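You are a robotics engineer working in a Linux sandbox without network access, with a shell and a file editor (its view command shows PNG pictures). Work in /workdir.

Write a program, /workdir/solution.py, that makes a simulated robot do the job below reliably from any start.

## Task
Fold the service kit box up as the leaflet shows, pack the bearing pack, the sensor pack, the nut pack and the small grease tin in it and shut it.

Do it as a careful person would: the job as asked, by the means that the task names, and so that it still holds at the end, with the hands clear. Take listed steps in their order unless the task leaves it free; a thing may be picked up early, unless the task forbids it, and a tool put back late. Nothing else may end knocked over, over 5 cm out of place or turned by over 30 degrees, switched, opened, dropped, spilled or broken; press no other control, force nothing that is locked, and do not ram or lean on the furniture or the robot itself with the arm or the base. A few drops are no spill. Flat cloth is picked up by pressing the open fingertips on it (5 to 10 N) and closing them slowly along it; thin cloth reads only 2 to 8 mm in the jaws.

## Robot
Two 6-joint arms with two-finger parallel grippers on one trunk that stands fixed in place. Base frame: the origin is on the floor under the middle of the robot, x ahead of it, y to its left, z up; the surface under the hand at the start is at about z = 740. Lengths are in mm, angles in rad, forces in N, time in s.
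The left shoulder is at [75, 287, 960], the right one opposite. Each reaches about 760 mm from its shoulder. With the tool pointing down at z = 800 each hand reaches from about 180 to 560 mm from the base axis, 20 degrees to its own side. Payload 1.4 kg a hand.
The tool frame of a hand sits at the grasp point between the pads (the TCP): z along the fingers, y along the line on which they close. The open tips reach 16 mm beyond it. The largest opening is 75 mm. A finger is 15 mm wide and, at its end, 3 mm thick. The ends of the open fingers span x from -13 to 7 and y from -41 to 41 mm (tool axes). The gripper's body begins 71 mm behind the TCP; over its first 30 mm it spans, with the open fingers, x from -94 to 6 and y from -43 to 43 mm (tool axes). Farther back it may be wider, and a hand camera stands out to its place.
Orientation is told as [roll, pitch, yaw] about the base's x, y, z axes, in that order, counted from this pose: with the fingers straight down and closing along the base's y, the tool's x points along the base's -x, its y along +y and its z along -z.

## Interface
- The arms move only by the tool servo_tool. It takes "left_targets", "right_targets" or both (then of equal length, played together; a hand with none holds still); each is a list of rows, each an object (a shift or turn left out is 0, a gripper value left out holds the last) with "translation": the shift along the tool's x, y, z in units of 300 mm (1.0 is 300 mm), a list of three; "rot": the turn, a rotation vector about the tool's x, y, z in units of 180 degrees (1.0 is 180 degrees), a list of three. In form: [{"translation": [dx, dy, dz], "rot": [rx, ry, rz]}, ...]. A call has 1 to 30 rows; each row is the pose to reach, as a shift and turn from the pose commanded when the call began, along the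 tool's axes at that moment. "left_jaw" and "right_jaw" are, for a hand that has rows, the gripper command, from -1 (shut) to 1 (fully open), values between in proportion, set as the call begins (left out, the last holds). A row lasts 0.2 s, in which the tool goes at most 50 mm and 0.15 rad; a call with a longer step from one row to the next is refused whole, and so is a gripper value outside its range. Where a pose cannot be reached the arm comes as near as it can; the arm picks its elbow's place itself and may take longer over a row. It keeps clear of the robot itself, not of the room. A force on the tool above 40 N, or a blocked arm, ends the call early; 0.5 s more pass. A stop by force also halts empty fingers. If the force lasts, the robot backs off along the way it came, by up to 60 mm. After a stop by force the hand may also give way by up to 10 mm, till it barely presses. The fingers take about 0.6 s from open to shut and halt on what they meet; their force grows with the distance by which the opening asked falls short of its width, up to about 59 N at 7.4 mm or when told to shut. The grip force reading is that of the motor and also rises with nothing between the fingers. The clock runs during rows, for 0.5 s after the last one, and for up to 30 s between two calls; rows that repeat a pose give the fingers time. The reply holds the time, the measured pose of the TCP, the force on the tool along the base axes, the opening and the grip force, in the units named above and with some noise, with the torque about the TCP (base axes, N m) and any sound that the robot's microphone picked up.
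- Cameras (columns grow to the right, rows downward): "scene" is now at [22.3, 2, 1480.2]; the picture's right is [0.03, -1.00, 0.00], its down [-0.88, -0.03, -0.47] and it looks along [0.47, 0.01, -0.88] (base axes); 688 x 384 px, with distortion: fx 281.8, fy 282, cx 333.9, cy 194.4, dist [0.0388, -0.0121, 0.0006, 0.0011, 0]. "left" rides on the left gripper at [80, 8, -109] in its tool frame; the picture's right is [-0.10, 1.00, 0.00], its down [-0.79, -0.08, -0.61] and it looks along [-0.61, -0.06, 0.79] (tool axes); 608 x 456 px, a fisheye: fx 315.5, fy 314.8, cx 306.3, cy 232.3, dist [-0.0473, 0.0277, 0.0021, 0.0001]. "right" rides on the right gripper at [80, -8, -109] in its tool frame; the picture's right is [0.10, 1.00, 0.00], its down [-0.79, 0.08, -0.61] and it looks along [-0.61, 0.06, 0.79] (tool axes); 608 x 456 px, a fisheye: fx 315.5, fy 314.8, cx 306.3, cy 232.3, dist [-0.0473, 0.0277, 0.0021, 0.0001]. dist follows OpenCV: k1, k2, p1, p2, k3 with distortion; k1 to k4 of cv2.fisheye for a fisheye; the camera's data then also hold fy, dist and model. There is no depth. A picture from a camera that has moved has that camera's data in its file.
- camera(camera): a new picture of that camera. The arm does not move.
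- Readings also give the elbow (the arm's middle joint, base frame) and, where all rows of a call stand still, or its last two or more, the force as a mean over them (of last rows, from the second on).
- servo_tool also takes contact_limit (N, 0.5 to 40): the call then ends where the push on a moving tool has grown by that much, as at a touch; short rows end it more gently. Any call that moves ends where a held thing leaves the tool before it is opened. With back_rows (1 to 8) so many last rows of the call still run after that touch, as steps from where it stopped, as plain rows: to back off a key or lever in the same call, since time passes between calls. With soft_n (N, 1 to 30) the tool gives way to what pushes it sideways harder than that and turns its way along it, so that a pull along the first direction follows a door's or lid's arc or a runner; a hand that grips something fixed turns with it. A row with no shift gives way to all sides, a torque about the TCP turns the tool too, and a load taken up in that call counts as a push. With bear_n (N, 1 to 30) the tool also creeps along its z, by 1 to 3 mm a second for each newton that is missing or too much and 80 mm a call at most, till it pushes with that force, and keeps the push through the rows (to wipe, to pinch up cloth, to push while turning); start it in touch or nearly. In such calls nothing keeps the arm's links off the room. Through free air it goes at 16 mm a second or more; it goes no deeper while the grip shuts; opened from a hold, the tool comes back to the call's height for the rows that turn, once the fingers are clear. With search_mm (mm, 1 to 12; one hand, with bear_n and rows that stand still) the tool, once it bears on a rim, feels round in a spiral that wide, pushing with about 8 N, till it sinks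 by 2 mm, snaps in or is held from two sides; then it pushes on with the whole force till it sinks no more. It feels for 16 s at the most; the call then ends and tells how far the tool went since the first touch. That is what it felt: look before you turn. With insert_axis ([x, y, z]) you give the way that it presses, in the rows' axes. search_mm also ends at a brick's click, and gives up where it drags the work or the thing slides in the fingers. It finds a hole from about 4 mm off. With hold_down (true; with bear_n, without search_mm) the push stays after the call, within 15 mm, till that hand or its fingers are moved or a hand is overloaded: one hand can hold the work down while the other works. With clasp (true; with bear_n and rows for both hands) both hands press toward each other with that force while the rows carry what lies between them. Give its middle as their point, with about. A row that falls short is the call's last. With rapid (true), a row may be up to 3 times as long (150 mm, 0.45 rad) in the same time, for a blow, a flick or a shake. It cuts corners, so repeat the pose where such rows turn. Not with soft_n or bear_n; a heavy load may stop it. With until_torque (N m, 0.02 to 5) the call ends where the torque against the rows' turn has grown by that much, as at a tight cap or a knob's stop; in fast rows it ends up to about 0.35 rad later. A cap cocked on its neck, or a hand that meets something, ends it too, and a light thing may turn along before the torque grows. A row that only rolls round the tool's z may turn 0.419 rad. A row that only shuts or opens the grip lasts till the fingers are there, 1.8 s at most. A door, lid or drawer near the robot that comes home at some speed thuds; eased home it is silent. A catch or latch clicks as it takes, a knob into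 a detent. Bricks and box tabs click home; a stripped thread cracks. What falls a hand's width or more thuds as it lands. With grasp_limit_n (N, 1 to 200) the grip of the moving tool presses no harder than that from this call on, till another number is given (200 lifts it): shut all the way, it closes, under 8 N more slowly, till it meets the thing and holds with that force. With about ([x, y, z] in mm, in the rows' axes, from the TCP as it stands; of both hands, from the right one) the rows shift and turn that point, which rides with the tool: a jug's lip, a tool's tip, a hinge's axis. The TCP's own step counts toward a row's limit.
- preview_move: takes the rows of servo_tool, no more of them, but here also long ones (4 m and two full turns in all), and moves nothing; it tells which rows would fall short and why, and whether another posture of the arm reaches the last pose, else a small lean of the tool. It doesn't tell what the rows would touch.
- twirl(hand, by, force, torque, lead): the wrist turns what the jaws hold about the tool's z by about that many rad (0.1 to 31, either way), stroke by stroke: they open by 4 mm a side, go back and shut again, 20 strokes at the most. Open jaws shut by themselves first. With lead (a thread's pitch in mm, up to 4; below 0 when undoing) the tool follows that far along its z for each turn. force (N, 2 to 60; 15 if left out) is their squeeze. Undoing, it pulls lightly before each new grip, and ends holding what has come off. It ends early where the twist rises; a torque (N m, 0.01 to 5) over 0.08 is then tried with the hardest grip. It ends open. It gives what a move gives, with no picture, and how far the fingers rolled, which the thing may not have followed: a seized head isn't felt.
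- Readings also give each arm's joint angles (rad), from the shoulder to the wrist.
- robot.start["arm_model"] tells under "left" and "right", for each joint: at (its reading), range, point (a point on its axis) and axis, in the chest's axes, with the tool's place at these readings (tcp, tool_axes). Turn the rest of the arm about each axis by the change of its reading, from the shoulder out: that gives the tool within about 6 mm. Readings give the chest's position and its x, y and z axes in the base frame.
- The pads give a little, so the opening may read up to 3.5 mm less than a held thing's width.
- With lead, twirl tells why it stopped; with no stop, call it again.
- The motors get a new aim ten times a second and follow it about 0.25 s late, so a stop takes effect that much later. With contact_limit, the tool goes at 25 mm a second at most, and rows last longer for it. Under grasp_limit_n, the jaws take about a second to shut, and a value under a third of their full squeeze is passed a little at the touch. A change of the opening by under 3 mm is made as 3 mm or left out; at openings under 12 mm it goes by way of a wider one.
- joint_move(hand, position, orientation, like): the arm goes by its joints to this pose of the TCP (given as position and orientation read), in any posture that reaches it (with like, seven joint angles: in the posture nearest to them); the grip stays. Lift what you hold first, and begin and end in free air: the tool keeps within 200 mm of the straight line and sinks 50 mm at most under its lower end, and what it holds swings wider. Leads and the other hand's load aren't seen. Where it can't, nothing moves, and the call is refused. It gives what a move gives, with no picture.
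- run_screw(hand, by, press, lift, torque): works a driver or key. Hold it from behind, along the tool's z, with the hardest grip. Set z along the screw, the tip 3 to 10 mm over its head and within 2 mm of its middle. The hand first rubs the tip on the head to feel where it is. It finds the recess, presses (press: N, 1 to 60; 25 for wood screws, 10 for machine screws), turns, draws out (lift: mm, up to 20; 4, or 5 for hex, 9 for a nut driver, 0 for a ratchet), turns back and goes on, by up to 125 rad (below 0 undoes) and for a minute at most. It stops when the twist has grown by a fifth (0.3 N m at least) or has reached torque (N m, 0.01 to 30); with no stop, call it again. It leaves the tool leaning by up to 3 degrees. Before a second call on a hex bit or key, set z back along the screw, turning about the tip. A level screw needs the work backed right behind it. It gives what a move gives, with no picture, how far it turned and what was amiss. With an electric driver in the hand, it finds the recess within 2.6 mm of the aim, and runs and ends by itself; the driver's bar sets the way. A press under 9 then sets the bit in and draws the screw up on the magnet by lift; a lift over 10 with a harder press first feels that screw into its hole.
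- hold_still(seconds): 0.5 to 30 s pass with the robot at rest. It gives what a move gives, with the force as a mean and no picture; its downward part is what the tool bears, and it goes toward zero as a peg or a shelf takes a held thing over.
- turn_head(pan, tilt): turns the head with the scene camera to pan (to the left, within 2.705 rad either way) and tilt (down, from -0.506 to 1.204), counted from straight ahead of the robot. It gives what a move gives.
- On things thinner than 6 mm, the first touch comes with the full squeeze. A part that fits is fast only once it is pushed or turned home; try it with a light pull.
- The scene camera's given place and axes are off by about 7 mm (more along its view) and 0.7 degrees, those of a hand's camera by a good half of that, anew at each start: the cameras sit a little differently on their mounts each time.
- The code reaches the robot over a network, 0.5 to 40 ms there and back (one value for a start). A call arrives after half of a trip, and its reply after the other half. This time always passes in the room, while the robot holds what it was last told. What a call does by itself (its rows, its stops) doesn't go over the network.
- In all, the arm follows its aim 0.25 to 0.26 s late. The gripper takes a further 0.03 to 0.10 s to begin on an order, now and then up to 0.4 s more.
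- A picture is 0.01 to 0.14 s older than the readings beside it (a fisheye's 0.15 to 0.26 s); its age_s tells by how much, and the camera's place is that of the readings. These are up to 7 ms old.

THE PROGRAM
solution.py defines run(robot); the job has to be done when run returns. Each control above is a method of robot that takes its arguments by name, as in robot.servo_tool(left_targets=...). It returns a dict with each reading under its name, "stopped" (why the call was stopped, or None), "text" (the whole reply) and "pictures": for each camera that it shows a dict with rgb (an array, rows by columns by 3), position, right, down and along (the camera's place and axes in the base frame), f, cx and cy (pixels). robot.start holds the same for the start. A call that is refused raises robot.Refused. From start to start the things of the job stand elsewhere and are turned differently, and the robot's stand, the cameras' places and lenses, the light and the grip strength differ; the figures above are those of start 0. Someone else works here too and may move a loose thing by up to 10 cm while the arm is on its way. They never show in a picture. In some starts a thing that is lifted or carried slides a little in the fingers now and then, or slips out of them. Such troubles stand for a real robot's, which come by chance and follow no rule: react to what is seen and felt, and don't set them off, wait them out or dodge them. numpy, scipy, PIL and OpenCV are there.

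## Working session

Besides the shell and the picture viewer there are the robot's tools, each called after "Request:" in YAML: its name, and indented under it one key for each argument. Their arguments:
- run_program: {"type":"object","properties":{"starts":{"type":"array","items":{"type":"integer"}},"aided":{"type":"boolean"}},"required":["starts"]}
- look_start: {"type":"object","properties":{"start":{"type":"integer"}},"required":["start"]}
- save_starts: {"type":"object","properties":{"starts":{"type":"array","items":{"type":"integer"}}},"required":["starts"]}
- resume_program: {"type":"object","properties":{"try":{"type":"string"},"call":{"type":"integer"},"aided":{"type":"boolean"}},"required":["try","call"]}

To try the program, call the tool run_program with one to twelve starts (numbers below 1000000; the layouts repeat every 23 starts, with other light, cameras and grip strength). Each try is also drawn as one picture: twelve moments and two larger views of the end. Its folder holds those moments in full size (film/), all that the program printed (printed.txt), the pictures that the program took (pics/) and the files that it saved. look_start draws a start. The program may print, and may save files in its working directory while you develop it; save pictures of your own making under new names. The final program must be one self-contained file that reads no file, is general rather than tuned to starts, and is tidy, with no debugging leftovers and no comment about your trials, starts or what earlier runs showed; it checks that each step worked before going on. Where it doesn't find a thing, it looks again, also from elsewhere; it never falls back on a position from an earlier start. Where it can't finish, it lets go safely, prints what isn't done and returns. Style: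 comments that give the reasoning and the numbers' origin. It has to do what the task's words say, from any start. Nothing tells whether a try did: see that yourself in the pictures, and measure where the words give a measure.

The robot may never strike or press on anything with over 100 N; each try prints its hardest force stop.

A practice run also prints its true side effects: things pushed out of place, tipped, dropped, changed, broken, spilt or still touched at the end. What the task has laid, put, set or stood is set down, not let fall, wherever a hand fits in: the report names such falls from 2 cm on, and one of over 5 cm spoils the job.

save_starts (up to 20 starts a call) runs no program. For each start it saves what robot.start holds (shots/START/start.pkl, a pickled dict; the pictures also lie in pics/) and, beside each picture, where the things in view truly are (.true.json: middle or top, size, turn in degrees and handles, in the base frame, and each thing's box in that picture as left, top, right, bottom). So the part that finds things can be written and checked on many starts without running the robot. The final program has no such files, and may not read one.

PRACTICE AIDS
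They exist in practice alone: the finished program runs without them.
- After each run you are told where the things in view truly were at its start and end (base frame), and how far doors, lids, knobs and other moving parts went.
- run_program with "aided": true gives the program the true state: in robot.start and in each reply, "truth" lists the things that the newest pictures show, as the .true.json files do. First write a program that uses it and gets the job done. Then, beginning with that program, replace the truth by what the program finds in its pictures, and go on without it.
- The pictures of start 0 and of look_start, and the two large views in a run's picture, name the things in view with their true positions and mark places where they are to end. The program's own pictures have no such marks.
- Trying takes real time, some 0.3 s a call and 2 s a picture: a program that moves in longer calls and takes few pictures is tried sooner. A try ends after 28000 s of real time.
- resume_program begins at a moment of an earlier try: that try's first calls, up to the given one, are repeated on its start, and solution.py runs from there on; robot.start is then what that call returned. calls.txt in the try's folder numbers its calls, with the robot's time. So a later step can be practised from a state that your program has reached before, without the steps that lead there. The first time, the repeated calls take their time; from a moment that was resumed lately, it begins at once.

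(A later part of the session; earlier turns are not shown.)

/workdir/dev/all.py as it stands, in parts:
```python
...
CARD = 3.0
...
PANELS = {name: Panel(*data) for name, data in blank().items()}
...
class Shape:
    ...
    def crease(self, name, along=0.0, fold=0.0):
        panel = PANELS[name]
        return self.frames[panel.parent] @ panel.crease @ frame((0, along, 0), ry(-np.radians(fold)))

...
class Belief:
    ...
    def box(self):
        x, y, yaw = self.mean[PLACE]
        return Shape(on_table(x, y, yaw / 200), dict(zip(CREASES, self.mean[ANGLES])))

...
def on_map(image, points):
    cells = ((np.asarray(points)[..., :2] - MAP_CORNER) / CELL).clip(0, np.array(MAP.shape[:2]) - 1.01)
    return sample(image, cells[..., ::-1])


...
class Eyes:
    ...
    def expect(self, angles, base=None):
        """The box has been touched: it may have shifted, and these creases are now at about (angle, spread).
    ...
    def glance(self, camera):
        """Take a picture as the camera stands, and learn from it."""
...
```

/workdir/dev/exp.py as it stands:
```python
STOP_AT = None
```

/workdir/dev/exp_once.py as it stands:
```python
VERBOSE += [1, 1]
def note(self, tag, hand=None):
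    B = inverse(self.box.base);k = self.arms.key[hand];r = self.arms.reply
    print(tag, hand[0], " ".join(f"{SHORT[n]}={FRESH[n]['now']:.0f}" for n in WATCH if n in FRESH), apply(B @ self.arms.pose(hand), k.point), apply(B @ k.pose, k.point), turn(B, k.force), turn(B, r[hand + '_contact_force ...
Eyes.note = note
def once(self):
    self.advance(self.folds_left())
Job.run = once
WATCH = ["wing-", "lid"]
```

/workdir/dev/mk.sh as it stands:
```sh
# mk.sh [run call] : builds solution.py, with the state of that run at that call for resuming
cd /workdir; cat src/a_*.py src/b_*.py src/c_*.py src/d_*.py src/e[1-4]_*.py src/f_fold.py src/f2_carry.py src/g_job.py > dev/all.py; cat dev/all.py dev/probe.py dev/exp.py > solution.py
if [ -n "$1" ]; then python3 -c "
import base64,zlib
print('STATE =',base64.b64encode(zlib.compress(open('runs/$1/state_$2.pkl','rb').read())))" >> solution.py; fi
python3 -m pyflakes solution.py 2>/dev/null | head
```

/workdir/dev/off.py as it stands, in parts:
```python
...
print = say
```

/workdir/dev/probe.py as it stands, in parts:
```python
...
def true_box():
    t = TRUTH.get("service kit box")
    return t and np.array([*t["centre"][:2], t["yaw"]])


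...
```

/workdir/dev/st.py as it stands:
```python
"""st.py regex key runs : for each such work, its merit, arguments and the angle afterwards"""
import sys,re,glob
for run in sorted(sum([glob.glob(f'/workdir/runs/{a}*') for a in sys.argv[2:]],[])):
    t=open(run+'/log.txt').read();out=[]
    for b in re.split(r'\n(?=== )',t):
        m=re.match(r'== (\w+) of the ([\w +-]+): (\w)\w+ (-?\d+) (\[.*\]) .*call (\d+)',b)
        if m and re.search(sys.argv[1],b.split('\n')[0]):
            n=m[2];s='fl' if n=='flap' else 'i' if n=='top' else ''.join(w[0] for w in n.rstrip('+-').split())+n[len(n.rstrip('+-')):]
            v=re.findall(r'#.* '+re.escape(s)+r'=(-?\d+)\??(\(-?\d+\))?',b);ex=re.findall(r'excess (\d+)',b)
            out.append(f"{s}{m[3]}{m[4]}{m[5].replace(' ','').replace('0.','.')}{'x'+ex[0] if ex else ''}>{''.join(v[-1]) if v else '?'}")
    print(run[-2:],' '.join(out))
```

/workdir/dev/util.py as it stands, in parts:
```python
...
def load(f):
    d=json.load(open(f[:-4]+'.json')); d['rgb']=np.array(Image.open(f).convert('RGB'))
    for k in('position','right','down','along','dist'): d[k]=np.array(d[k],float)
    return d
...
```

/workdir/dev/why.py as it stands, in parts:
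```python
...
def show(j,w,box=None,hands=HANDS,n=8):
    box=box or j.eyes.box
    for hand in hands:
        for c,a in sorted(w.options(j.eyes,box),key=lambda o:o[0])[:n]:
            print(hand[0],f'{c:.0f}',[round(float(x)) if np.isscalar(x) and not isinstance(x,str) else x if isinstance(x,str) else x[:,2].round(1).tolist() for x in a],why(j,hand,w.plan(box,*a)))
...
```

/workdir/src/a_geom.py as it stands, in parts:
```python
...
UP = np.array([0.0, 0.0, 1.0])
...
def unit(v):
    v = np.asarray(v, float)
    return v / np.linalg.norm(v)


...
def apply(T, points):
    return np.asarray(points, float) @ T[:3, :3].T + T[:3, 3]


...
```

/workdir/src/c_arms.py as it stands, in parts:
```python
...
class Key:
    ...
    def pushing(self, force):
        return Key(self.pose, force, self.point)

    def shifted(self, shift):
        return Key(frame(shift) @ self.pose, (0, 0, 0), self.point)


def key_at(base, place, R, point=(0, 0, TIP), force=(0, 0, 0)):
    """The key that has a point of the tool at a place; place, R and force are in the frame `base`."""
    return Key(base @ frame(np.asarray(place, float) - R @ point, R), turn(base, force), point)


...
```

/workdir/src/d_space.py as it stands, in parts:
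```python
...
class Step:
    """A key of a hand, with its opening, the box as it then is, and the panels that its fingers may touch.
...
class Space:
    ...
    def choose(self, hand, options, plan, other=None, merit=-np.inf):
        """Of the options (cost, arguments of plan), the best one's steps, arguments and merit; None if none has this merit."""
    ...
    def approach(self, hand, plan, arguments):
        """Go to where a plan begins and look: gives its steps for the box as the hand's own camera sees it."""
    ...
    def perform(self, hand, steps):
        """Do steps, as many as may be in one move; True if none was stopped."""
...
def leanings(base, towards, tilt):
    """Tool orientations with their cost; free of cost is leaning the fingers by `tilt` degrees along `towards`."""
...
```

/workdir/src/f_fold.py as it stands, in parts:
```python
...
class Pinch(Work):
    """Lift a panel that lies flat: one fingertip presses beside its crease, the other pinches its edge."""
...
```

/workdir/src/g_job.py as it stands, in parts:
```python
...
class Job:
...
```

View /workdir/runs/087_start35/film.png

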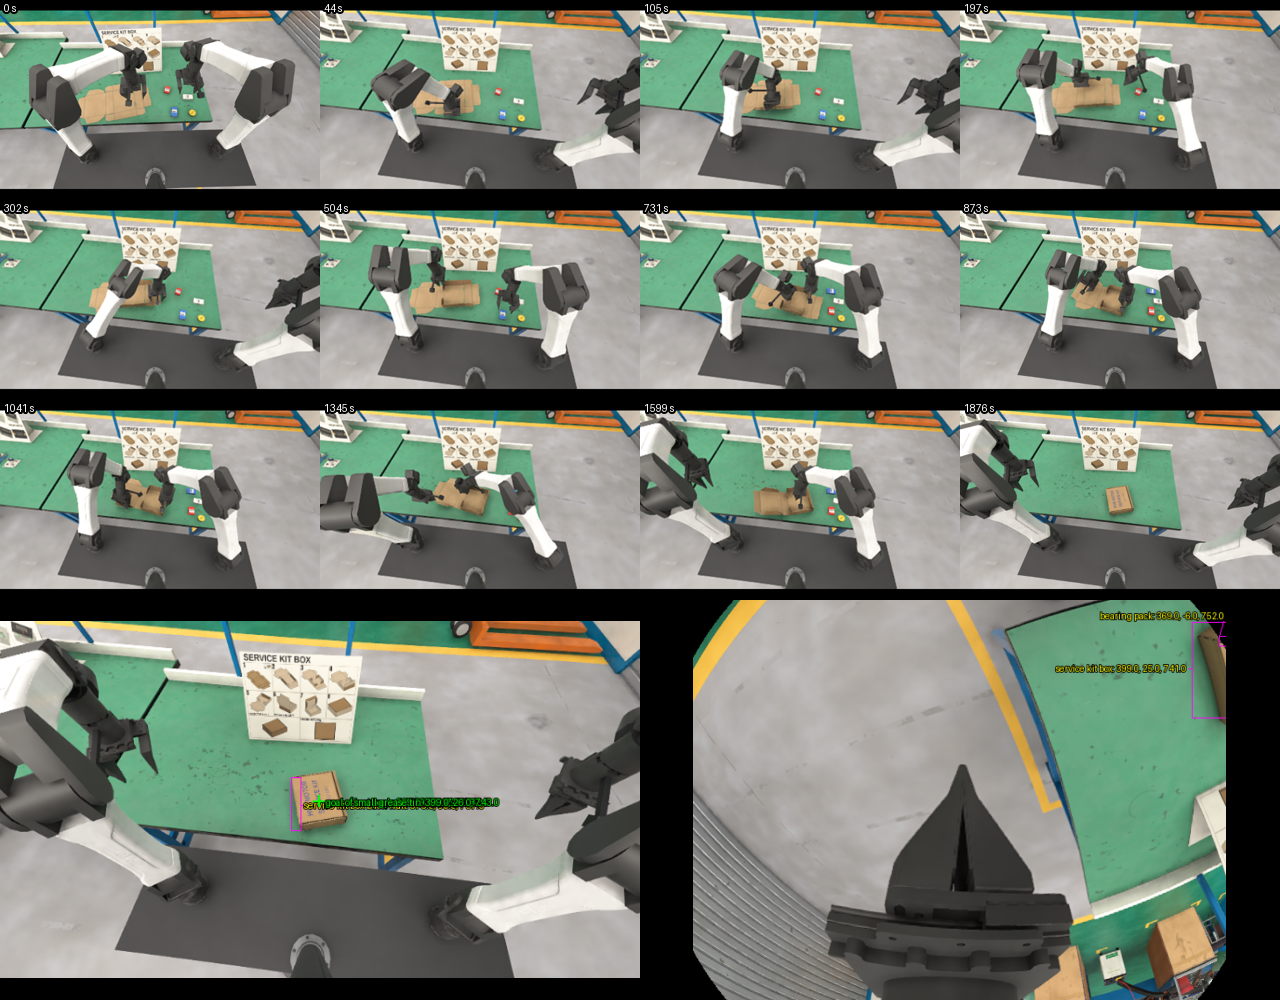

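```bash
cd /workdir/dev; cp exp_once.py exp.py; echo 'WATCH=["side+","side-"]' >> exp.py; sh mk.sh 087_start36 15; cat > t3.py <<'EOF'
from why import *
j=load('087_start36',15);e=j.eyes;box=e.box
for along in (0,-43,43): print(along,on_map(e.from_edge,apply(box.crease('side-',along),[(x,0,0) for x in (-5,51,63)])))
show(j,Pinch('side-'),None,['left'],12)
show(j,Pinch('side+'),None,['left'],12)
EOF
python3 t3.py; ls ../runs/087_start36/pics | head -20
```

```text
0 [66.5 10.8 -5.1]
-43 [62.   6.2 -9.6]
43 [71.  15.2  2.8]
l 19 [43, 1, 0, 38] reach -34@(13, 'q4') clear 24@(10, 'box')
l 19 [43, -1, 0, 38] reach -79@(13, 'q4') clear 16@(9, 'box')
l 27 [43, 1, 0, 33] reach -12@(13, 'q4') clear 24@(11, 'box')
l 27 [43, -1, 0, 33] reach -54@(13, 'q4') clear 17@(9, 'box')
l 34 [43, 1, 0, 28] reach -11@(3, 'q6') clear 24@(10, 'box')
l 34 [43, 1, -15, 38] reach -82@(13, 'q4') clear 28@(9, 'box')
l 34 [43, 1, 15, 38] reach -5@(13, 'q4') clear 16@(11, 'box')
l 34 [43, -1, 0, 28] reach -18@(13, 'q4') clear 13@(11, 'box')
l 34 [43, -1, -15, 38] reach -46@(13, 'q4') clear 13@(11, 'box')
l 34 [43, -1, 15, 38] reach -110@(13, 'q4') clear 15@(9, 'box')
l 40 [0, 1, 0, 38] reach -25@(13, 'q4') clear 32@(11, 'box')
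l 40 [0, -1, 0, 38] reach -62@(13, 'q4') clear 49@(9, 'box')
l 0 [0, 1, 0, 38] reach -94@(0, 'q3') clear 28@(13, 'box')
l 0 [0, -1, 0, 38] reach -65@(0, 'q3') clear 28@(13, 'box')
l 1 [-43, 1, 0, 38] reach -111@(0, 'q3') clear 10@(11, 'box')
l 1 [-43, -1, 0, 38] reach -76@(0, 'q3') clear 24@(10, 'box')
l 1 [43, 1, 0, 38] reach -80@(0, 'q3') clear 24@(10, 'box')
l 1 [43, -1, 0, 38] reach -56@(0, 'q3') clear 10@(11, 'box')
l 8 [0, 1, 0, 33] reach -94@(0, 'q3') clear 31@(13, 'box')
l 8 [0, -1, 0, 33] reach -65@(0, 'q3') clear 31@(13, 'box')
l 9 [-43, 1, 0, 33] reach -111@(0, 'q3') clear 11@(11, 'box')
l 9 [-43, -1, 0, 33] reach -76@(0, 'q3') clear 24@(11, 'box')
l 9 [43, 1, 0, 33] reach -80@(0, 'q3') clear 24@(11, 'box')
l 9 [43, -1, 0, 33] reach -56@(0, 'q3') clear 11@(11, 'box')
000_left.json
000_left.png
000_right.json
000_right.png
000_scene.json
000_scene.png
005_scene.json
005_scene.png
007_left.json
007_left.png
010_left.json
010_left.png
014_right.json
014_right.png
016_right.json
016_right.png
019_scene.json
019_scene.png
022_left.json
022_left.png
```

Request:
resume_program:
  try: "087_start36"
  call: 15
  aided: true

```text
start 36: the program ran to its end; ended at 77 s after 25 calls; force stops 0; side effects: none; picture: runs/088_start36/film.png
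truly, at the start (base frame, mm): service kit box middle [494.0, 169.0, 741.0], turned 6.0 degrees; bearing pack middle [600.0, -197.0, 749.0], turned 53.0 degrees; service kit box inside top [494.0, 170.0, 743.0], turned 6.0 degrees; sensor pack middle [499.0, -220.0, 749.0], turned -80.0 degrees; nut pack middle [595.0, -112.0, 749.0], turned 157.0 degrees; small grease tin middle [395.0, -93.0, 749.0], turned 143.0 degrees; service kit box left front ear middle [388.0, 54.0, 741.0], turned to -0.0 degrees (shut 90.0, open 0.0); service kit box left side middle [377.0, 156.0, 741.0], turned to 0.0 degrees (shut 90.0, open 0.0); service kit box left back ear middle [367.0, 257.0, 741.0], turned to 0.0 degrees (shut 90.0, open 0.0); service kit box inner wall middle [511.0, 10.0, 741.0], turned to -0.0 degrees (shut 90.0, open 0.0); service kit box wall top middle [508.0, 38.0, 741.0], turned to -0.0 degrees (shut 90.0, open 0.0); service kit box front wall middle [505.0, 67.0, 741.0], turned to -0.0 degrees (shut 90.0, open 0.0); service kit box back wall middle [483.0, 270.0, 741.0], turned to -0.0 degrees (shut 90.0, open 0.0); service kit box left lid wing middle [366.0, 358.0, 741.0], turned to 0.0 degrees (shut 90.0, open 0.0); service kit box right front ear middle [621.0, 79.0, 741.0], turned to -0.0 degrees (shut 90.0, open 0.0); service kit box lid middle [472.0, 367.0, 741.0], turned to 0.0 degrees (shut 90.0, open 0.0)
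truly, at the end (base frame, mm): service kit box middle [494.0, 169.0, 742.0], turned 6.0 degrees; bearing pack middle [600.0, -197.0, 749.0], turned 53.0 degrees; service kit box inside top [494.0, 170.0, 743.0], turned 6.0 degrees; sensor pack middle [499.0, -220.0, 749.0], turned -80.0 degrees; nut pack middle [595.0, -112.0, 749.0], turned 157.0 degrees; small grease tin middle [395.0, -93.0, 749.0], turned 143.0 degrees; service kit box left side middle [377.0, 156.0, 742.0], turned to 0.0 degrees (shut 90.0, open 0.0); service kit box left front ear middle [389.0, 54.0, 742.0], turned to 0.0 degrees (shut 90.0, open 0.0); service kit box front wall middle [505.0, 67.0, 742.0], turned to 0.0 degrees (shut 90.0, open 0.0); service kit box wall top middle [508.0, 38.0, 742.0], turned to -0.0 degrees (shut 90.0, open 0.0); service kit box left back ear middle [367.0, 257.0, 742.0], turned to 0.0 degrees (shut 90.0, open 0.0); service kit box inner wall middle [511.0, 10.0, 742.0], turned to -0.0 degrees (shut 90.0, open 0.0); service kit box back wall middle [483.0, 270.0, 742.0], turned to 0.0 degrees (shut 90.0, open 0.0); service kit box right side middle [610.0, 181.0, 742.0], turned to -0.0 degrees (shut 90.0, open 0.0); service kit box right front ear middle [621.0, 79.0, 741.0], turned to -0.0 degrees (shut 90.0, open 0.0); service kit box left lid wing middle [366.0, 358.0, 742.0], turned to 0.0 degrees (shut 90.0, open 0.0)
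truly, parts that move: service kit box left front ear turns from 90 (shut) to 0 (open) degrees: -0 at the start, -0 to -0 on the way, 0 at the end; service kit box left side turns from 90 (shut) to 0 (open) degrees: 0 at the start, 0 to 0.1 on the way, 0 at the end; service kit box left back ear turns from 90 (shut) to 0 (open) degrees: 0 at the start, 0 to 0 on the way, 0 at the end; service kit box inner wall turns from 90 (shut) to 0 (open) degrees: -0 at the start, -0 to -0 on the way, -0 at the end; service kit box wall top turns from 90 (shut) to 0 (open) degrees: -0 at the start, -0 to -0 on the way, -0 at the end; service kit box front wall turns from 90 (shut) to 0 (open) degrees: -0 at the start, -0 to -0 on the way, 0 at the end; service kit box back wall turns from 90 (shut) to 0 (open) degrees: -0 at the start, -0 to -0 on the way, 0 at the end; service kit box left lid wing turns from 90 (shut) to 0 (open) degrees: 0 at the start, 0 to 0 on the way, 0 at the end
DONE
end call 40 77s real 39s cpu 2s
```

```bash
cd /workdir; cat runs/088_start36/log.txt | cut -c1-200 
```

```text
-- advance call 15 31s real 0s box [500.5 166.3   6. ]
== pinch of the side-: left -20 [43, -1, -15, 23] None call 15
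step 0 l s+=0 s-=0 [-89.4 -42.1  39.3] [-86.5 -43.2  41.5] [0. 0. 0.] [-0.  -1.  -0.5] 64.9
exact l s+=0 s-=0 [-84.8 -44.8  44.3] [-86.5 -43.2  41.5] [0. 0. 0.] [-0.3  0.8  0.4] 64.9
step 1 l s+=0 s-=0 [-87.4 -41.9  17.1] [-86.5 -43.2  18.5] [0. 0. 0.] [ 0.5 -0.7  0.6] 64.9
exact l s+=0 s-=0 [-87.  -42.7  17.4] [-86.5 -43.2  18.5] [0. 0. 0.] [-0.3  1.1  0.2] 64.9
step 2 l s+=0 s-=0 [-88.  -42.2   6.2] [-86.5 -43.2   8.5] [0. 0. 0.] [ 0.2  0.5 -0.5] 64.9
step 3 l s+=-0 s-=0 [-89.1 -41.5   3.6] [-86.5 -43.2   1.5] [ 0.  0. -1.] [-1.7  0.3  3.9] 64.9
step 4 l s+=-0 s-=0 [-91.6 -39.9   1.1] [-86.5 -43.2   1.5] [  0.   0. -14.] [ 0.1  0.1 15.8] 65.1
step 5 l s+=-0 s-=0 [-97.4 -36.7  -5.5] [-86.5 -43.2   1.5] [  0.   0. -26.] [ 0.  -0.5 24.7] 65.1
step 6 l s+=-0 s-=0 [-88.6 -38.5   0.5] [-86.5 -43.2   1.5] [  8.1   0.  -26. ] [-6.4 -1.2 26. ] 64.7
step 7 l s+=-0 s-=0 [-92.1 -38.    0.4] [-86.5 -43.2   1.5] [  8.1   0.  -26. ] [-10.2  -0.8  27.8] 61.2
step 8 l s+=-0 s-=0 [-73.9 -38.6   0.4] [-86.5 -43.2   1.5] [  8.1   0.  -26. ] [-5.5  0.8 23.5] 25.3
step 9 l s+=-0 s-=0 [-60.9 -39.3  -3.1] [-86.5 -43.2   1.5] [  8.1   0.  -26. ] [-4.   1.4 22.8] 0.0
step 10 l s+=-0 s-=0 [-61.5 -39.9  -7.8] [-86.5 -43.2   1.5] [  4.8  -0.  -26. ] [-1.8  1.  21.6] 0.0
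held l s+=-0 s-=0 [-61.5 -39.9  -7.8] [-86.5 -43.2   1.5] [  4.8  -0.  -26. ] [-1.5 -0.1 21.1] 0.0
step 11 l s+=-0 s-=0 [-97.2 -39.9   7.4] [-86.5 -43.2   1.5] [  0.   0. -10.] [-0.3 -0.4 12.8] 74.4
step 12 l s+=-0 s-=0 [-97.5 -41.    9.3] [-86.5 -43.2   1.5] [0. 0. 0.] [-0.4 -1.3  5.9] 74.8
step 13 l s+=-0 s-=0 [-68.1 -30.   47. ] [-67.6 -30.3  46. ] [0. 0. 0.] [-0.2  0.8 -0.3] 75.0
  #2 l 77s 29/29 d[-0.2 -1.1  0.1] e[6 -2 0] s-=2?(0)
  #3 s 77s 107/107 e[7 -3 -0] s-=0(0)
```

```bash
cd /workdir; python3 -c "
import cv2,numpy as np
a=cv2.imread('runs/087_start36/pics/019_scene.png');b=cv2.imread('runs/087_start36/pics/022_left.png')
a=cv2.resize(a[90:318,170:474],None,fx=2,fy=2,interpolation=cv2.INTER_CUBIC)
cv2.imwrite('pics/m.png',np.hstack([a,b]))"
```

```text
(no output)
```

View /workdir/pics/m.png

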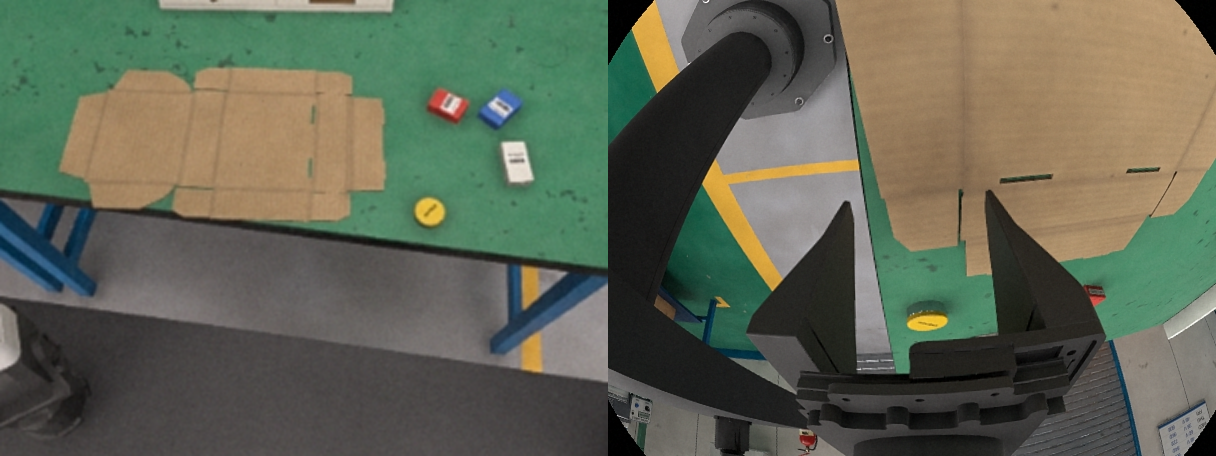

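```bash
cd /workdir/dev; cp exp_once.py exp.py; cat >> exp.py <<'EOF'
WATCH=[]
def once(self):
    e,s=self.eyes,self.space
    for press,opening,way in ((8,0,(25,0,0)),(16,0,(-25,0,0)),(10,60,(25,0,0)),(10,60,(0,-25,0))):
        box=e.box;way=np.array(way,float)
        def plan(box,R):
            key=key_at(np.eye(4),apply(box.base,(-20,50,CARD)),R)
            T=list(PANELS)+["table"]
            return [Step(key.shifted(50*UP),opening,box),Step(key.shifted(10*UP),opening,box,exact=True)]+[Step(key.shifted(f*way).pushing(d*(0.6*p*unit(way)-UP)),opening,box,T,speed=15) for f,d,p in ((0,press,0),(0,press,1),(1,press,1),(1,press,0),(1,0,0))]+[Step(key.shifted(way+50*UP),opening,box)]
        c=s.choose("left",[(c,(R,)) for c,R in leanings(np.eye(4),UP,0)],partial(plan,box))
        st=s.approach("left",plan,c[1]);t=true_box()
        s.perform("left",st);e.expect({});e.glance("left");e.glance("scene");print("MOVED",press,opening,way,true_box()-t,c[1][0][:,2],c[1][0][:,1])
Job.run=once
EOF
sh mk.sh 087_start36 15
```

```text
(no output)
```

Request:
resume_program:
  try: "087_start36"
  call: 15
  aided: true

```text
start 36: the program ran to its end; ended at 112 s after 67 calls; force stops 0; side effects: none; picture: runs/089_start36/film.png
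truly, at the start (base frame, mm): service kit box middle [494.0, 169.0, 741.0], turned 6.0 degrees; bearing pack middle [600.0, -197.0, 749.0], turned 53.0 degrees; service kit box inside top [494.0, 170.0, 743.0], turned 6.0 degrees; sensor pack middle [499.0, -220.0, 749.0], turned -80.0 degrees; nut pack middle [595.0, -112.0, 749.0], turned 157.0 degrees; small grease tin middle [395.0, -93.0, 749.0], turned 143.0 degrees; service kit box left front ear middle [388.0, 54.0, 741.0], turned to -0.0 degrees (shut 90.0, open 0.0); service kit box left side middle [377.0, 156.0, 741.0], turned to 0.0 degrees (shut 90.0, open 0.0); service kit box left back ear middle [367.0, 257.0, 741.0], turned to 0.0 degrees (shut 90.0, open 0.0); service kit box inner wall middle [511.0, 10.0, 741.0], turned to -0.0 degrees (shut 90.0, open 0.0); service kit box wall top middle [508.0, 38.0, 741.0], turned to -0.0 degrees (shut 90.0, open 0.0); service kit box front wall middle [505.0, 67.0, 741.0], turned to -0.0 degrees (shut 90.0, open 0.0); service kit box back wall middle [483.0, 270.0, 741.0], turned to -0.0 degrees (shut 90.0, open 0.0); service kit box left lid wing middle [366.0, 358.0, 741.0], turned to 0.0 degrees (shut 90.0, open 0.0); service kit box right front ear middle [621.0, 79.0, 741.0], turned to -0.0 degrees (shut 90.0, open 0.0); service kit box lid middle [472.0, 367.0, 741.0], turned to 0.0 degrees (shut 90.0, open 0.0)
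truly, at the end (base frame, mm): service kit box middle [492.0, 167.0, 742.0], turned 6.0 degrees; bearing pack middle [600.0, -197.0, 749.0], turned 53.0 degrees; service kit box inside top [491.0, 168.0, 743.0], turned 6.0 degrees; sensor pack middle [499.0, -220.0, 749.0], turned -80.0 degrees; nut pack middle [595.0, -112.0, 749.0], turned 157.0 degrees; small grease tin middle [395.0, -93.0, 749.0], turned 143.0 degrees; service kit box back wall middle [481.0, 268.0, 742.0], turned to 0.0 degrees (shut 90.0, open 0.0); service kit box left side middle [375.0, 154.0, 742.0], turned to 0.0 degrees (shut 90.0, open 0.0); service kit box left back ear middle [364.0, 255.0, 742.0], turned to 0.0 degrees (shut 90.0, open 0.0); service kit box front wall middle [502.0, 65.0, 742.0], turned to 0.0 degrees (shut 90.0, open 0.0); service kit box right side middle [608.0, 179.0, 742.0], turned to 0.0 degrees (shut 90.0, open 0.0); service kit box right back ear middle [597.0, 280.0, 742.0], turned to 0.0 degrees (shut 90.0, open 0.0); service kit box wall top middle [506.0, 36.0, 742.0], turned to -0.0 degrees (shut 90.0, open 0.0); service kit box left front ear middle [386.0, 52.0, 742.0], turned to 0.0 degrees (shut 90.0, open 0.0); service kit box lid middle [470.0, 365.0, 742.0], turned to -0.0 degrees (shut 90.0, open 0.0); service kit box inner wall middle [509.0, 8.0, 742.0], turned to -0.0 degrees (shut 90.0, open 0.0)
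truly, parts that move: service kit box left front ear turns from 90 (shut) to 0 (open) degrees: -0 at the start, -0 to -0 on the way, 0 at the end; service kit box left side turns from 90 (shut) to 0 (open) degrees: 0 at the start, 0 to 0 on the way, 0 at the end; service kit box left back ear turns from 90 (shut) to 0 (open) degrees: 0 at the start, 0 to 0 on the way, 0 at the end; service kit box inner wall turns from 90 (shut) to 0 (open) degrees: -0 at the start, -0 to -0 on the way, -0 at the end; service kit box wall top turns from 90 (shut) to 0 (open) degrees: -0 at the start, -0 to -0 on the way, -0 at the end; service kit box front wall turns from 90 (shut) to 0 (open) degrees: -0 at the start, -0 to -0 on the way, 0 at the end; service kit box back wall turns from 90 (shut) to 0 (open) degrees: -0 at the start, -0 to -0 on the way, 0 at the end; service kit box left lid wing turns from 90 (shut) to 0 (open) degrees: 0 at the start, 0 to 0 on the way, 0 at the end
DONE
end call 82 112s real 63s cpu 3s
```

```bash
cd /workdir; grep -E "MOVED|step [245]" runs/089_start36/log.txt | cut -c1-200 
```

```text
step 2 l  [-23.9  53.6   3.3] [-20.  50.   3.] [ 0.  0. -8.] [-1.1  1.2  9.4] 0.0
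step 4 l  [-20.5  54.2   3.8] [ 4.9 47.4  3. ] [ 4.8 -0.5 -8. ] [-7.2  2.2 12.5] 0.0
step 5 l  [-21.9  54.3   3.2] [ 4.9 47.4  3. ] [ 0.  0. -8.] [-0.9  0.3 10.1] 0.0
MOVED 8 0 [25.  0.  0.] [ 0. -1.  0.] [ 0.  0. -1.] [-1.  0.  0.]
step 2 l  [-21.6  50.6   1.5] [-20.  50.   3.] [  0.   0. -16.] [ 2.4 -1.9 19.6] 0.0
step 4 l  [-44.5  50.8   1.3] [-44.9  52.6   3. ] [ -9.5   1.  -16. ] [ 9.5 -1.8 14. ] 0.0
step 5 l  [-37.8  50.5   2.5] [-44.9  52.6   3. ] [  0.   0. -16.] [ 0.6  0.5 15.7] 0.0
MOVED 16 0 [-25.   0.   0.] [-4.  1.  0.] [ 0.  0. -1.] [0. 1. 0.]
step 2 l  [-24.6  53.3   2.6] [-20.  50.   3.] [  0.   0. -10.] [-0.8  1.3 14.5] 59.6
step 4 l  [-17.5  54.2   5.1] [ 4.9 47.4  3. ] [  6.   -0.6 -10. ] [-10.    2.4  14.8] 59.0
step 5 l  [-19.5  53.2   4.8] [ 4.9 47.4  3. ] [  0.   0. -10.] [-2.8  0.7 13. ] 59.4
MOVED 10 60 [25.  0.  0.] [ 1. -1.  0.] [ 0.  0. -1.] [-1.  0.  0.]
step 2 l  [-26.   53.1   2.8] [-20.  50.   3.] [  0.   0. -10.] [-1.3  0.6 10.2] 59.6
step 4 l  [-25.5  28.8   3.7] [-22.6  25.1   3. ] [ -0.6  -6.  -10. ] [-2.1  6.7 11. ] 59.6
step 5 l  [-24.9  32.3   3. ] [-22.6  25.1   3. ] [  0.   0. -10.] [-1.5  2.1 10.6] 59.8
MOVED 10 60 [  0. -25.   0.] [ 1. -1.  0.] [ 0.  0. -1.] [-1.  0.  0.]
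```

```bash
cd /workdir; python3 dev/st.py "sweep of the (wing|side)" 087 | cut -c1-420; grep -B1 -m1 "== sweep of the wing-" runs/087_start*/log.txt | grep -o "start...*box.*" | sed 's/\/log.*box//' | tr '\n' ';'
```

```text
27 s-l29[0,[.1,.2,-1.0]]>82(85) s+l18[0,[.1,-.2,-1.0]]>80(80) w-l33[-40,[.3,.0,-1.0]]>92(92) w+l31[0,[-.1,-.2,-1.0]]>90(91)
35 s-l34[48,[.1,.2,-1.0]]>83(85) s+l6[48,[.1,-.2,-1.0]]>82(81) w-l33[0,[.3,.0,-1.0]]>20(21) w-l31[-40,[.3,.0,-1.0]]>24(23) w-l31[-40,[.3,.0,-1.0]]>57(57) w-l34[0,[.3,.0,-1.0]]>95(93) w+l31[0,[-.1,-.2,-1.0]]>95(92)
36 
37 s-l37[0,[.3,.0,-1.0]]>84(87) s+l31[48,[-.1,-.2,-1.0]]>83(83) w-l33[-40,[.3,.0,-1.0]]>92(92) w+l31[0,[-.1,-.2,-1.0]]>92(92)
38 s-l37[0,[.3,.0,-1.0]]>83(84) s+l32[48,[-.1,-.2,-1.0]]>83(83) w-l33[-40,[.3,.0,-1.0]]>17(18) w-l26[0,[.1,-.2,-1.0]]>56(57) w-l29[-40,[.3,.0,-1.0]]>93(92) w+l32[0,[-.1,-.2,-1.0]]>92(92)
39 s-l33[-48,[.1,-.2,-1.0]]>82(86) s+l12[0,[.1,-.2,-1.0]]>77(77) w-l33[-40,[.3,.0,-1.0]]>56(56) w-l24[-40,[.4,-.3,-.9]]>94(96) w+l32[0,[-.1,-.2,-1.0]]>93(92)
40 s+l27[0,[.1,-.2,-1.0]]>80(80) s-l7[48,[-.1,-.2,-1.0]]>83(84) w-l33[-40,[.3,.0,-1.0]]>19(18) w-l27[-40,[.1,-.2,-1.0]]>54(54) w-l31[0,[.3,.0,-1.0]]>92(93) w+l31[0,[-.1,-.2,-1.0]]>89(90)
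41 s+r32[-48,[.1,.2,-1.0]]>80(81) s-l36[-48,[.1,-.2,-1.0]]>86(88) w-l33[-40,[.3,.0,-1.0]]>19(19) w-l27[-40,[.3,.0,-1.0]]>20(20) w-l30[-40,[.3,.0,-1.0]]>20(20) w-l32[-40,[.3,.0,-1.0]]>21(22) w-l24[-40,[.1,-.2,-1.0]]>93(92) w+l31[0,[-.1,-.2,-1.0]]>87(90)
42 s-l28[0,[.1,-.2,-1.0]]>83(86) s+l15[0,[.1,-.2,-1.0]]>80(80) w-l31[0,[.1,-.2,-1.0]]>20(18) w-l30[0,[.1,-.2,-1.0]]>17(19) w-l26[-40,[.3,.0,-1.0]]>19(19) w-l30[0,[.1,-.2,-1.0]]>57(58) w-l24[-40,[.1,-.2,-1.0]]>91(91) w+l12[0,[.1,-.2,-1.0]]>84(79) w+l21[40,[.0,.0,-1.0]]>86(86)
43 s-l36[0,[.3,.0,-1.0]]>83(85) s+l11[48,[.3,.0,-1.0]]>80(80) w-l30[0,[.1,-.2,-1.0]]>21(20) w-l32[-40,[.3,.0,-1.0]]>24(23) w-l28[-40,[.1,-.2,-1.0]]>94(93) w+l9[40,[.3,.0,-1.0]]>90(89)
44 s-l37[0,[.3,.0,-1.0]]>83(85) s+l29[48,[-.0,-.5,-.9]]>80(81) w-l29[-40,[.1,-.2,-1.0]]>91(91) w+l11[0,[-.0,-.5,-.9]]>95(94)
45 s-r37[0,[.1,.2,-1.0]]>86(86) s+l32[48,[-.1,-.2,-1.0]]>83(83) w-l30[0,[.1,-.2,-1.0]]>20(21) w-l21[-40,[.1,-.2,-1.0]]>94(94) w+l32[0,[-.1,-.2,-1.0]]>92(91)
start27 [404.5  17.8 -10.1];start35 [400.7  52.1 -11.2];start37 [403.2  49.4 -11.8];start38 [403.9  49.1 -10.6];start39 [405.7  52.5 -12.8];start40 [407.9  50.2  -9.4];start41 [404.9  18.5  -9.7];start42 [400.   51.4 -10.8];start43 [402.4  14.6  -8.3];start44 [395.4  16.2  -6.8];start45 [405.3  44.9  -9.3];
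```

```bash
cd /workdir; grep "== sweep of the wing-" runs/087_start35/log.txt runs/087_start39/log.txt| cut -c1-150;  grep -A12 "== carry sensor" runs/087_start39/log.txt | tail -22 | cut -c1-150; grep -B1 -A3 "reach" runs/087_start43/log.txt | cut -c1-150 | head -20
```

```text
runs/087_start35/log.txt:== sweep of the wing-: left 33 [0, [0.3, 0.0, -1.0]] (0, 160) call 463
runs/087_start35/log.txt:== sweep of the wing-: left 31 [-40, [0.3, 0.0, -1.0]] (-40, 190) call 499
runs/087_start35/log.txt:== sweep of the wing-: left 31 [-40, [0.3, 0.0, -1.0]] (-40, 190) call 534
runs/087_start35/log.txt:== sweep of the wing-: left 34 [0, [0.3, 0.0, -1.0]] (0, 160) call 569
runs/087_start39/log.txt:== sweep of the wing-: left 33 [-40, [0.3, 0.0, -1.0]] (40, 190) call 504
runs/087_start39/log.txt:== sweep of the wing-: left 24 [-40, [0.4, -0.3, -0.9]] (40, 160) call 539
-- carry call 865 1840s real 2336s box [402.1 -38.2 -10.3]
== carry sensor pack: right z [ 0.  0. -1.] [ 356.  -222.4] -> [ 400. -220.  740.] call 865
  #124 r 1841s 23/25 d[-0.1 -0.3 -0.1] e[1 0 -0] fl=64(70)
grasp 1851s call 873 fl=70 | r [  -8.1 -186.2    1.6] want [ -11.9 -189.2    2. ] F [-0.3 -1.5  3.7] w 35.3 9.8
-- carry call 883 1862s real 2357s box [401.7 -37.3 -10.1]
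-- carry call 883 1862s real 2357s box [401.7 -37.3 -10.1]
== carry sensor pack: right z [ 0.  0. -1.] [ 395.3 -220.7] -> [ 360. -240.  740.] call 883
grasp 1874s call 891 fl=70 | r [  29.2 -179.7    1.7] want [  26.2 -182.     2. ] F [-1.2 -1.3  4.6] w 35.3 10.6
-- carry call 901 1885s real 2378s box [401.6 -37.3 -10.2]
-- carry call 901 1885s real 2378s box [401.6 -37.3 -10.2]
== carry sensor pack: right z [ 0.  0. -1.] [ 355.3 -241.8] -> [ 400. -240.  740.] call 901
grasp 1897s call 909 fl=70 | r [  -7.4 -206.3    1.7] want [  -9.7 -209.4    2. ] F [-1.5 -1.2  2.6] w 35.3 7.4
-- carry call 919 1908s real 2396s box [401.6 -37.4 -10.2]
-- carry call 919 1908s real 2397s box [401.6 -37.4 -10.2]
== carry sensor pack: right z [ 0.  0. -1.] [ 394.2 -241.6] -> [ 360. -220.  740.] call 919
grasp 1920s call 927 fl=70 | r [  30.1 -199.7    2. ] want [  28.7 -202.3    2. ] F [-0.8  0.4  2.2] w 35.3 11.9
-- carry call 937 1930s real 2416s box [401.7 -37.4 -10.1]
-- carry call 937 1930s real 2416s box [401.7 -37.4 -10.1]
== carry sensor pack: right z [ 0.  0. -1.] [ 354.7 -221.8] -> [ 400. -220.  740.] call 937
grasp 1942s call 945 fl=70 | r [  -8.  -185.9    2.1] want [ -13.7 -189.8    2. ] F [-1.6 -0.7  0.5] w 35.3 10.9
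-- carry call 955 1953s real 2437s box [401.6 -37.3 -10.1]
-- carry call 955 1953s real 2437s box [401.6 -37.3 -10.1]
== drag of the box: left 45 ['side-', 0, -1, 0, 1] None call 331
drag of the box: a pose is out of the right arm's reach
  #52 l 678s 154/154 d[ 0.2  0.4 -0.8] e[-0 6 1] i=22(14)
== drag of the box: left 45 ['side-', 0, -1, 0, 1] None call 334
drag of the box: a pose is out of the right arm's reach
  #53 l 681s 151/151 d[ 0.3 -0.   0.1] e[-1 6 1] i=22(14)
== drag of the box: left 45 ['side-', 0, -1, 0, 1] None call 337
drag of the box: a pose is out of the right arm's reach
  #54 l 684s 150/151 d[ 0.1  0.1 -0. ] e[-1 6 1] i=22(14)
== drag of the box: left 45 ['side-', 0, -1, 0, 1] None call 340
drag of the box: a pose is out of the right arm's reach
  #55 l 686s 148/151 d[-1.4  0.4 -0.6] e[-0 5 1] i=21(14)
-- advance call 343 686s real 684s box [405.5  70.5  25.7]
== drag of the box: left 45 ['side-', 0, -1, 0, 1] None call 343
drag of the box: a pose is out of the right arm's reach
  #56 l 692s 153/157 d[ 0.9 -0.3  0.3] e[-1 6 1] i=22(14)
== drag of the box: left 45 ['side-', 0, -1, 0, 1] None call 346
drag of the box: a pose is out of the right arm's reach
  #57 l 692s 153/156 d[0.1 0.1 0. ] e[-1 6 1] i=22(14)
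== drag of the box: left 45 ['side-', 0, -1, 0, 1] None call 348
```

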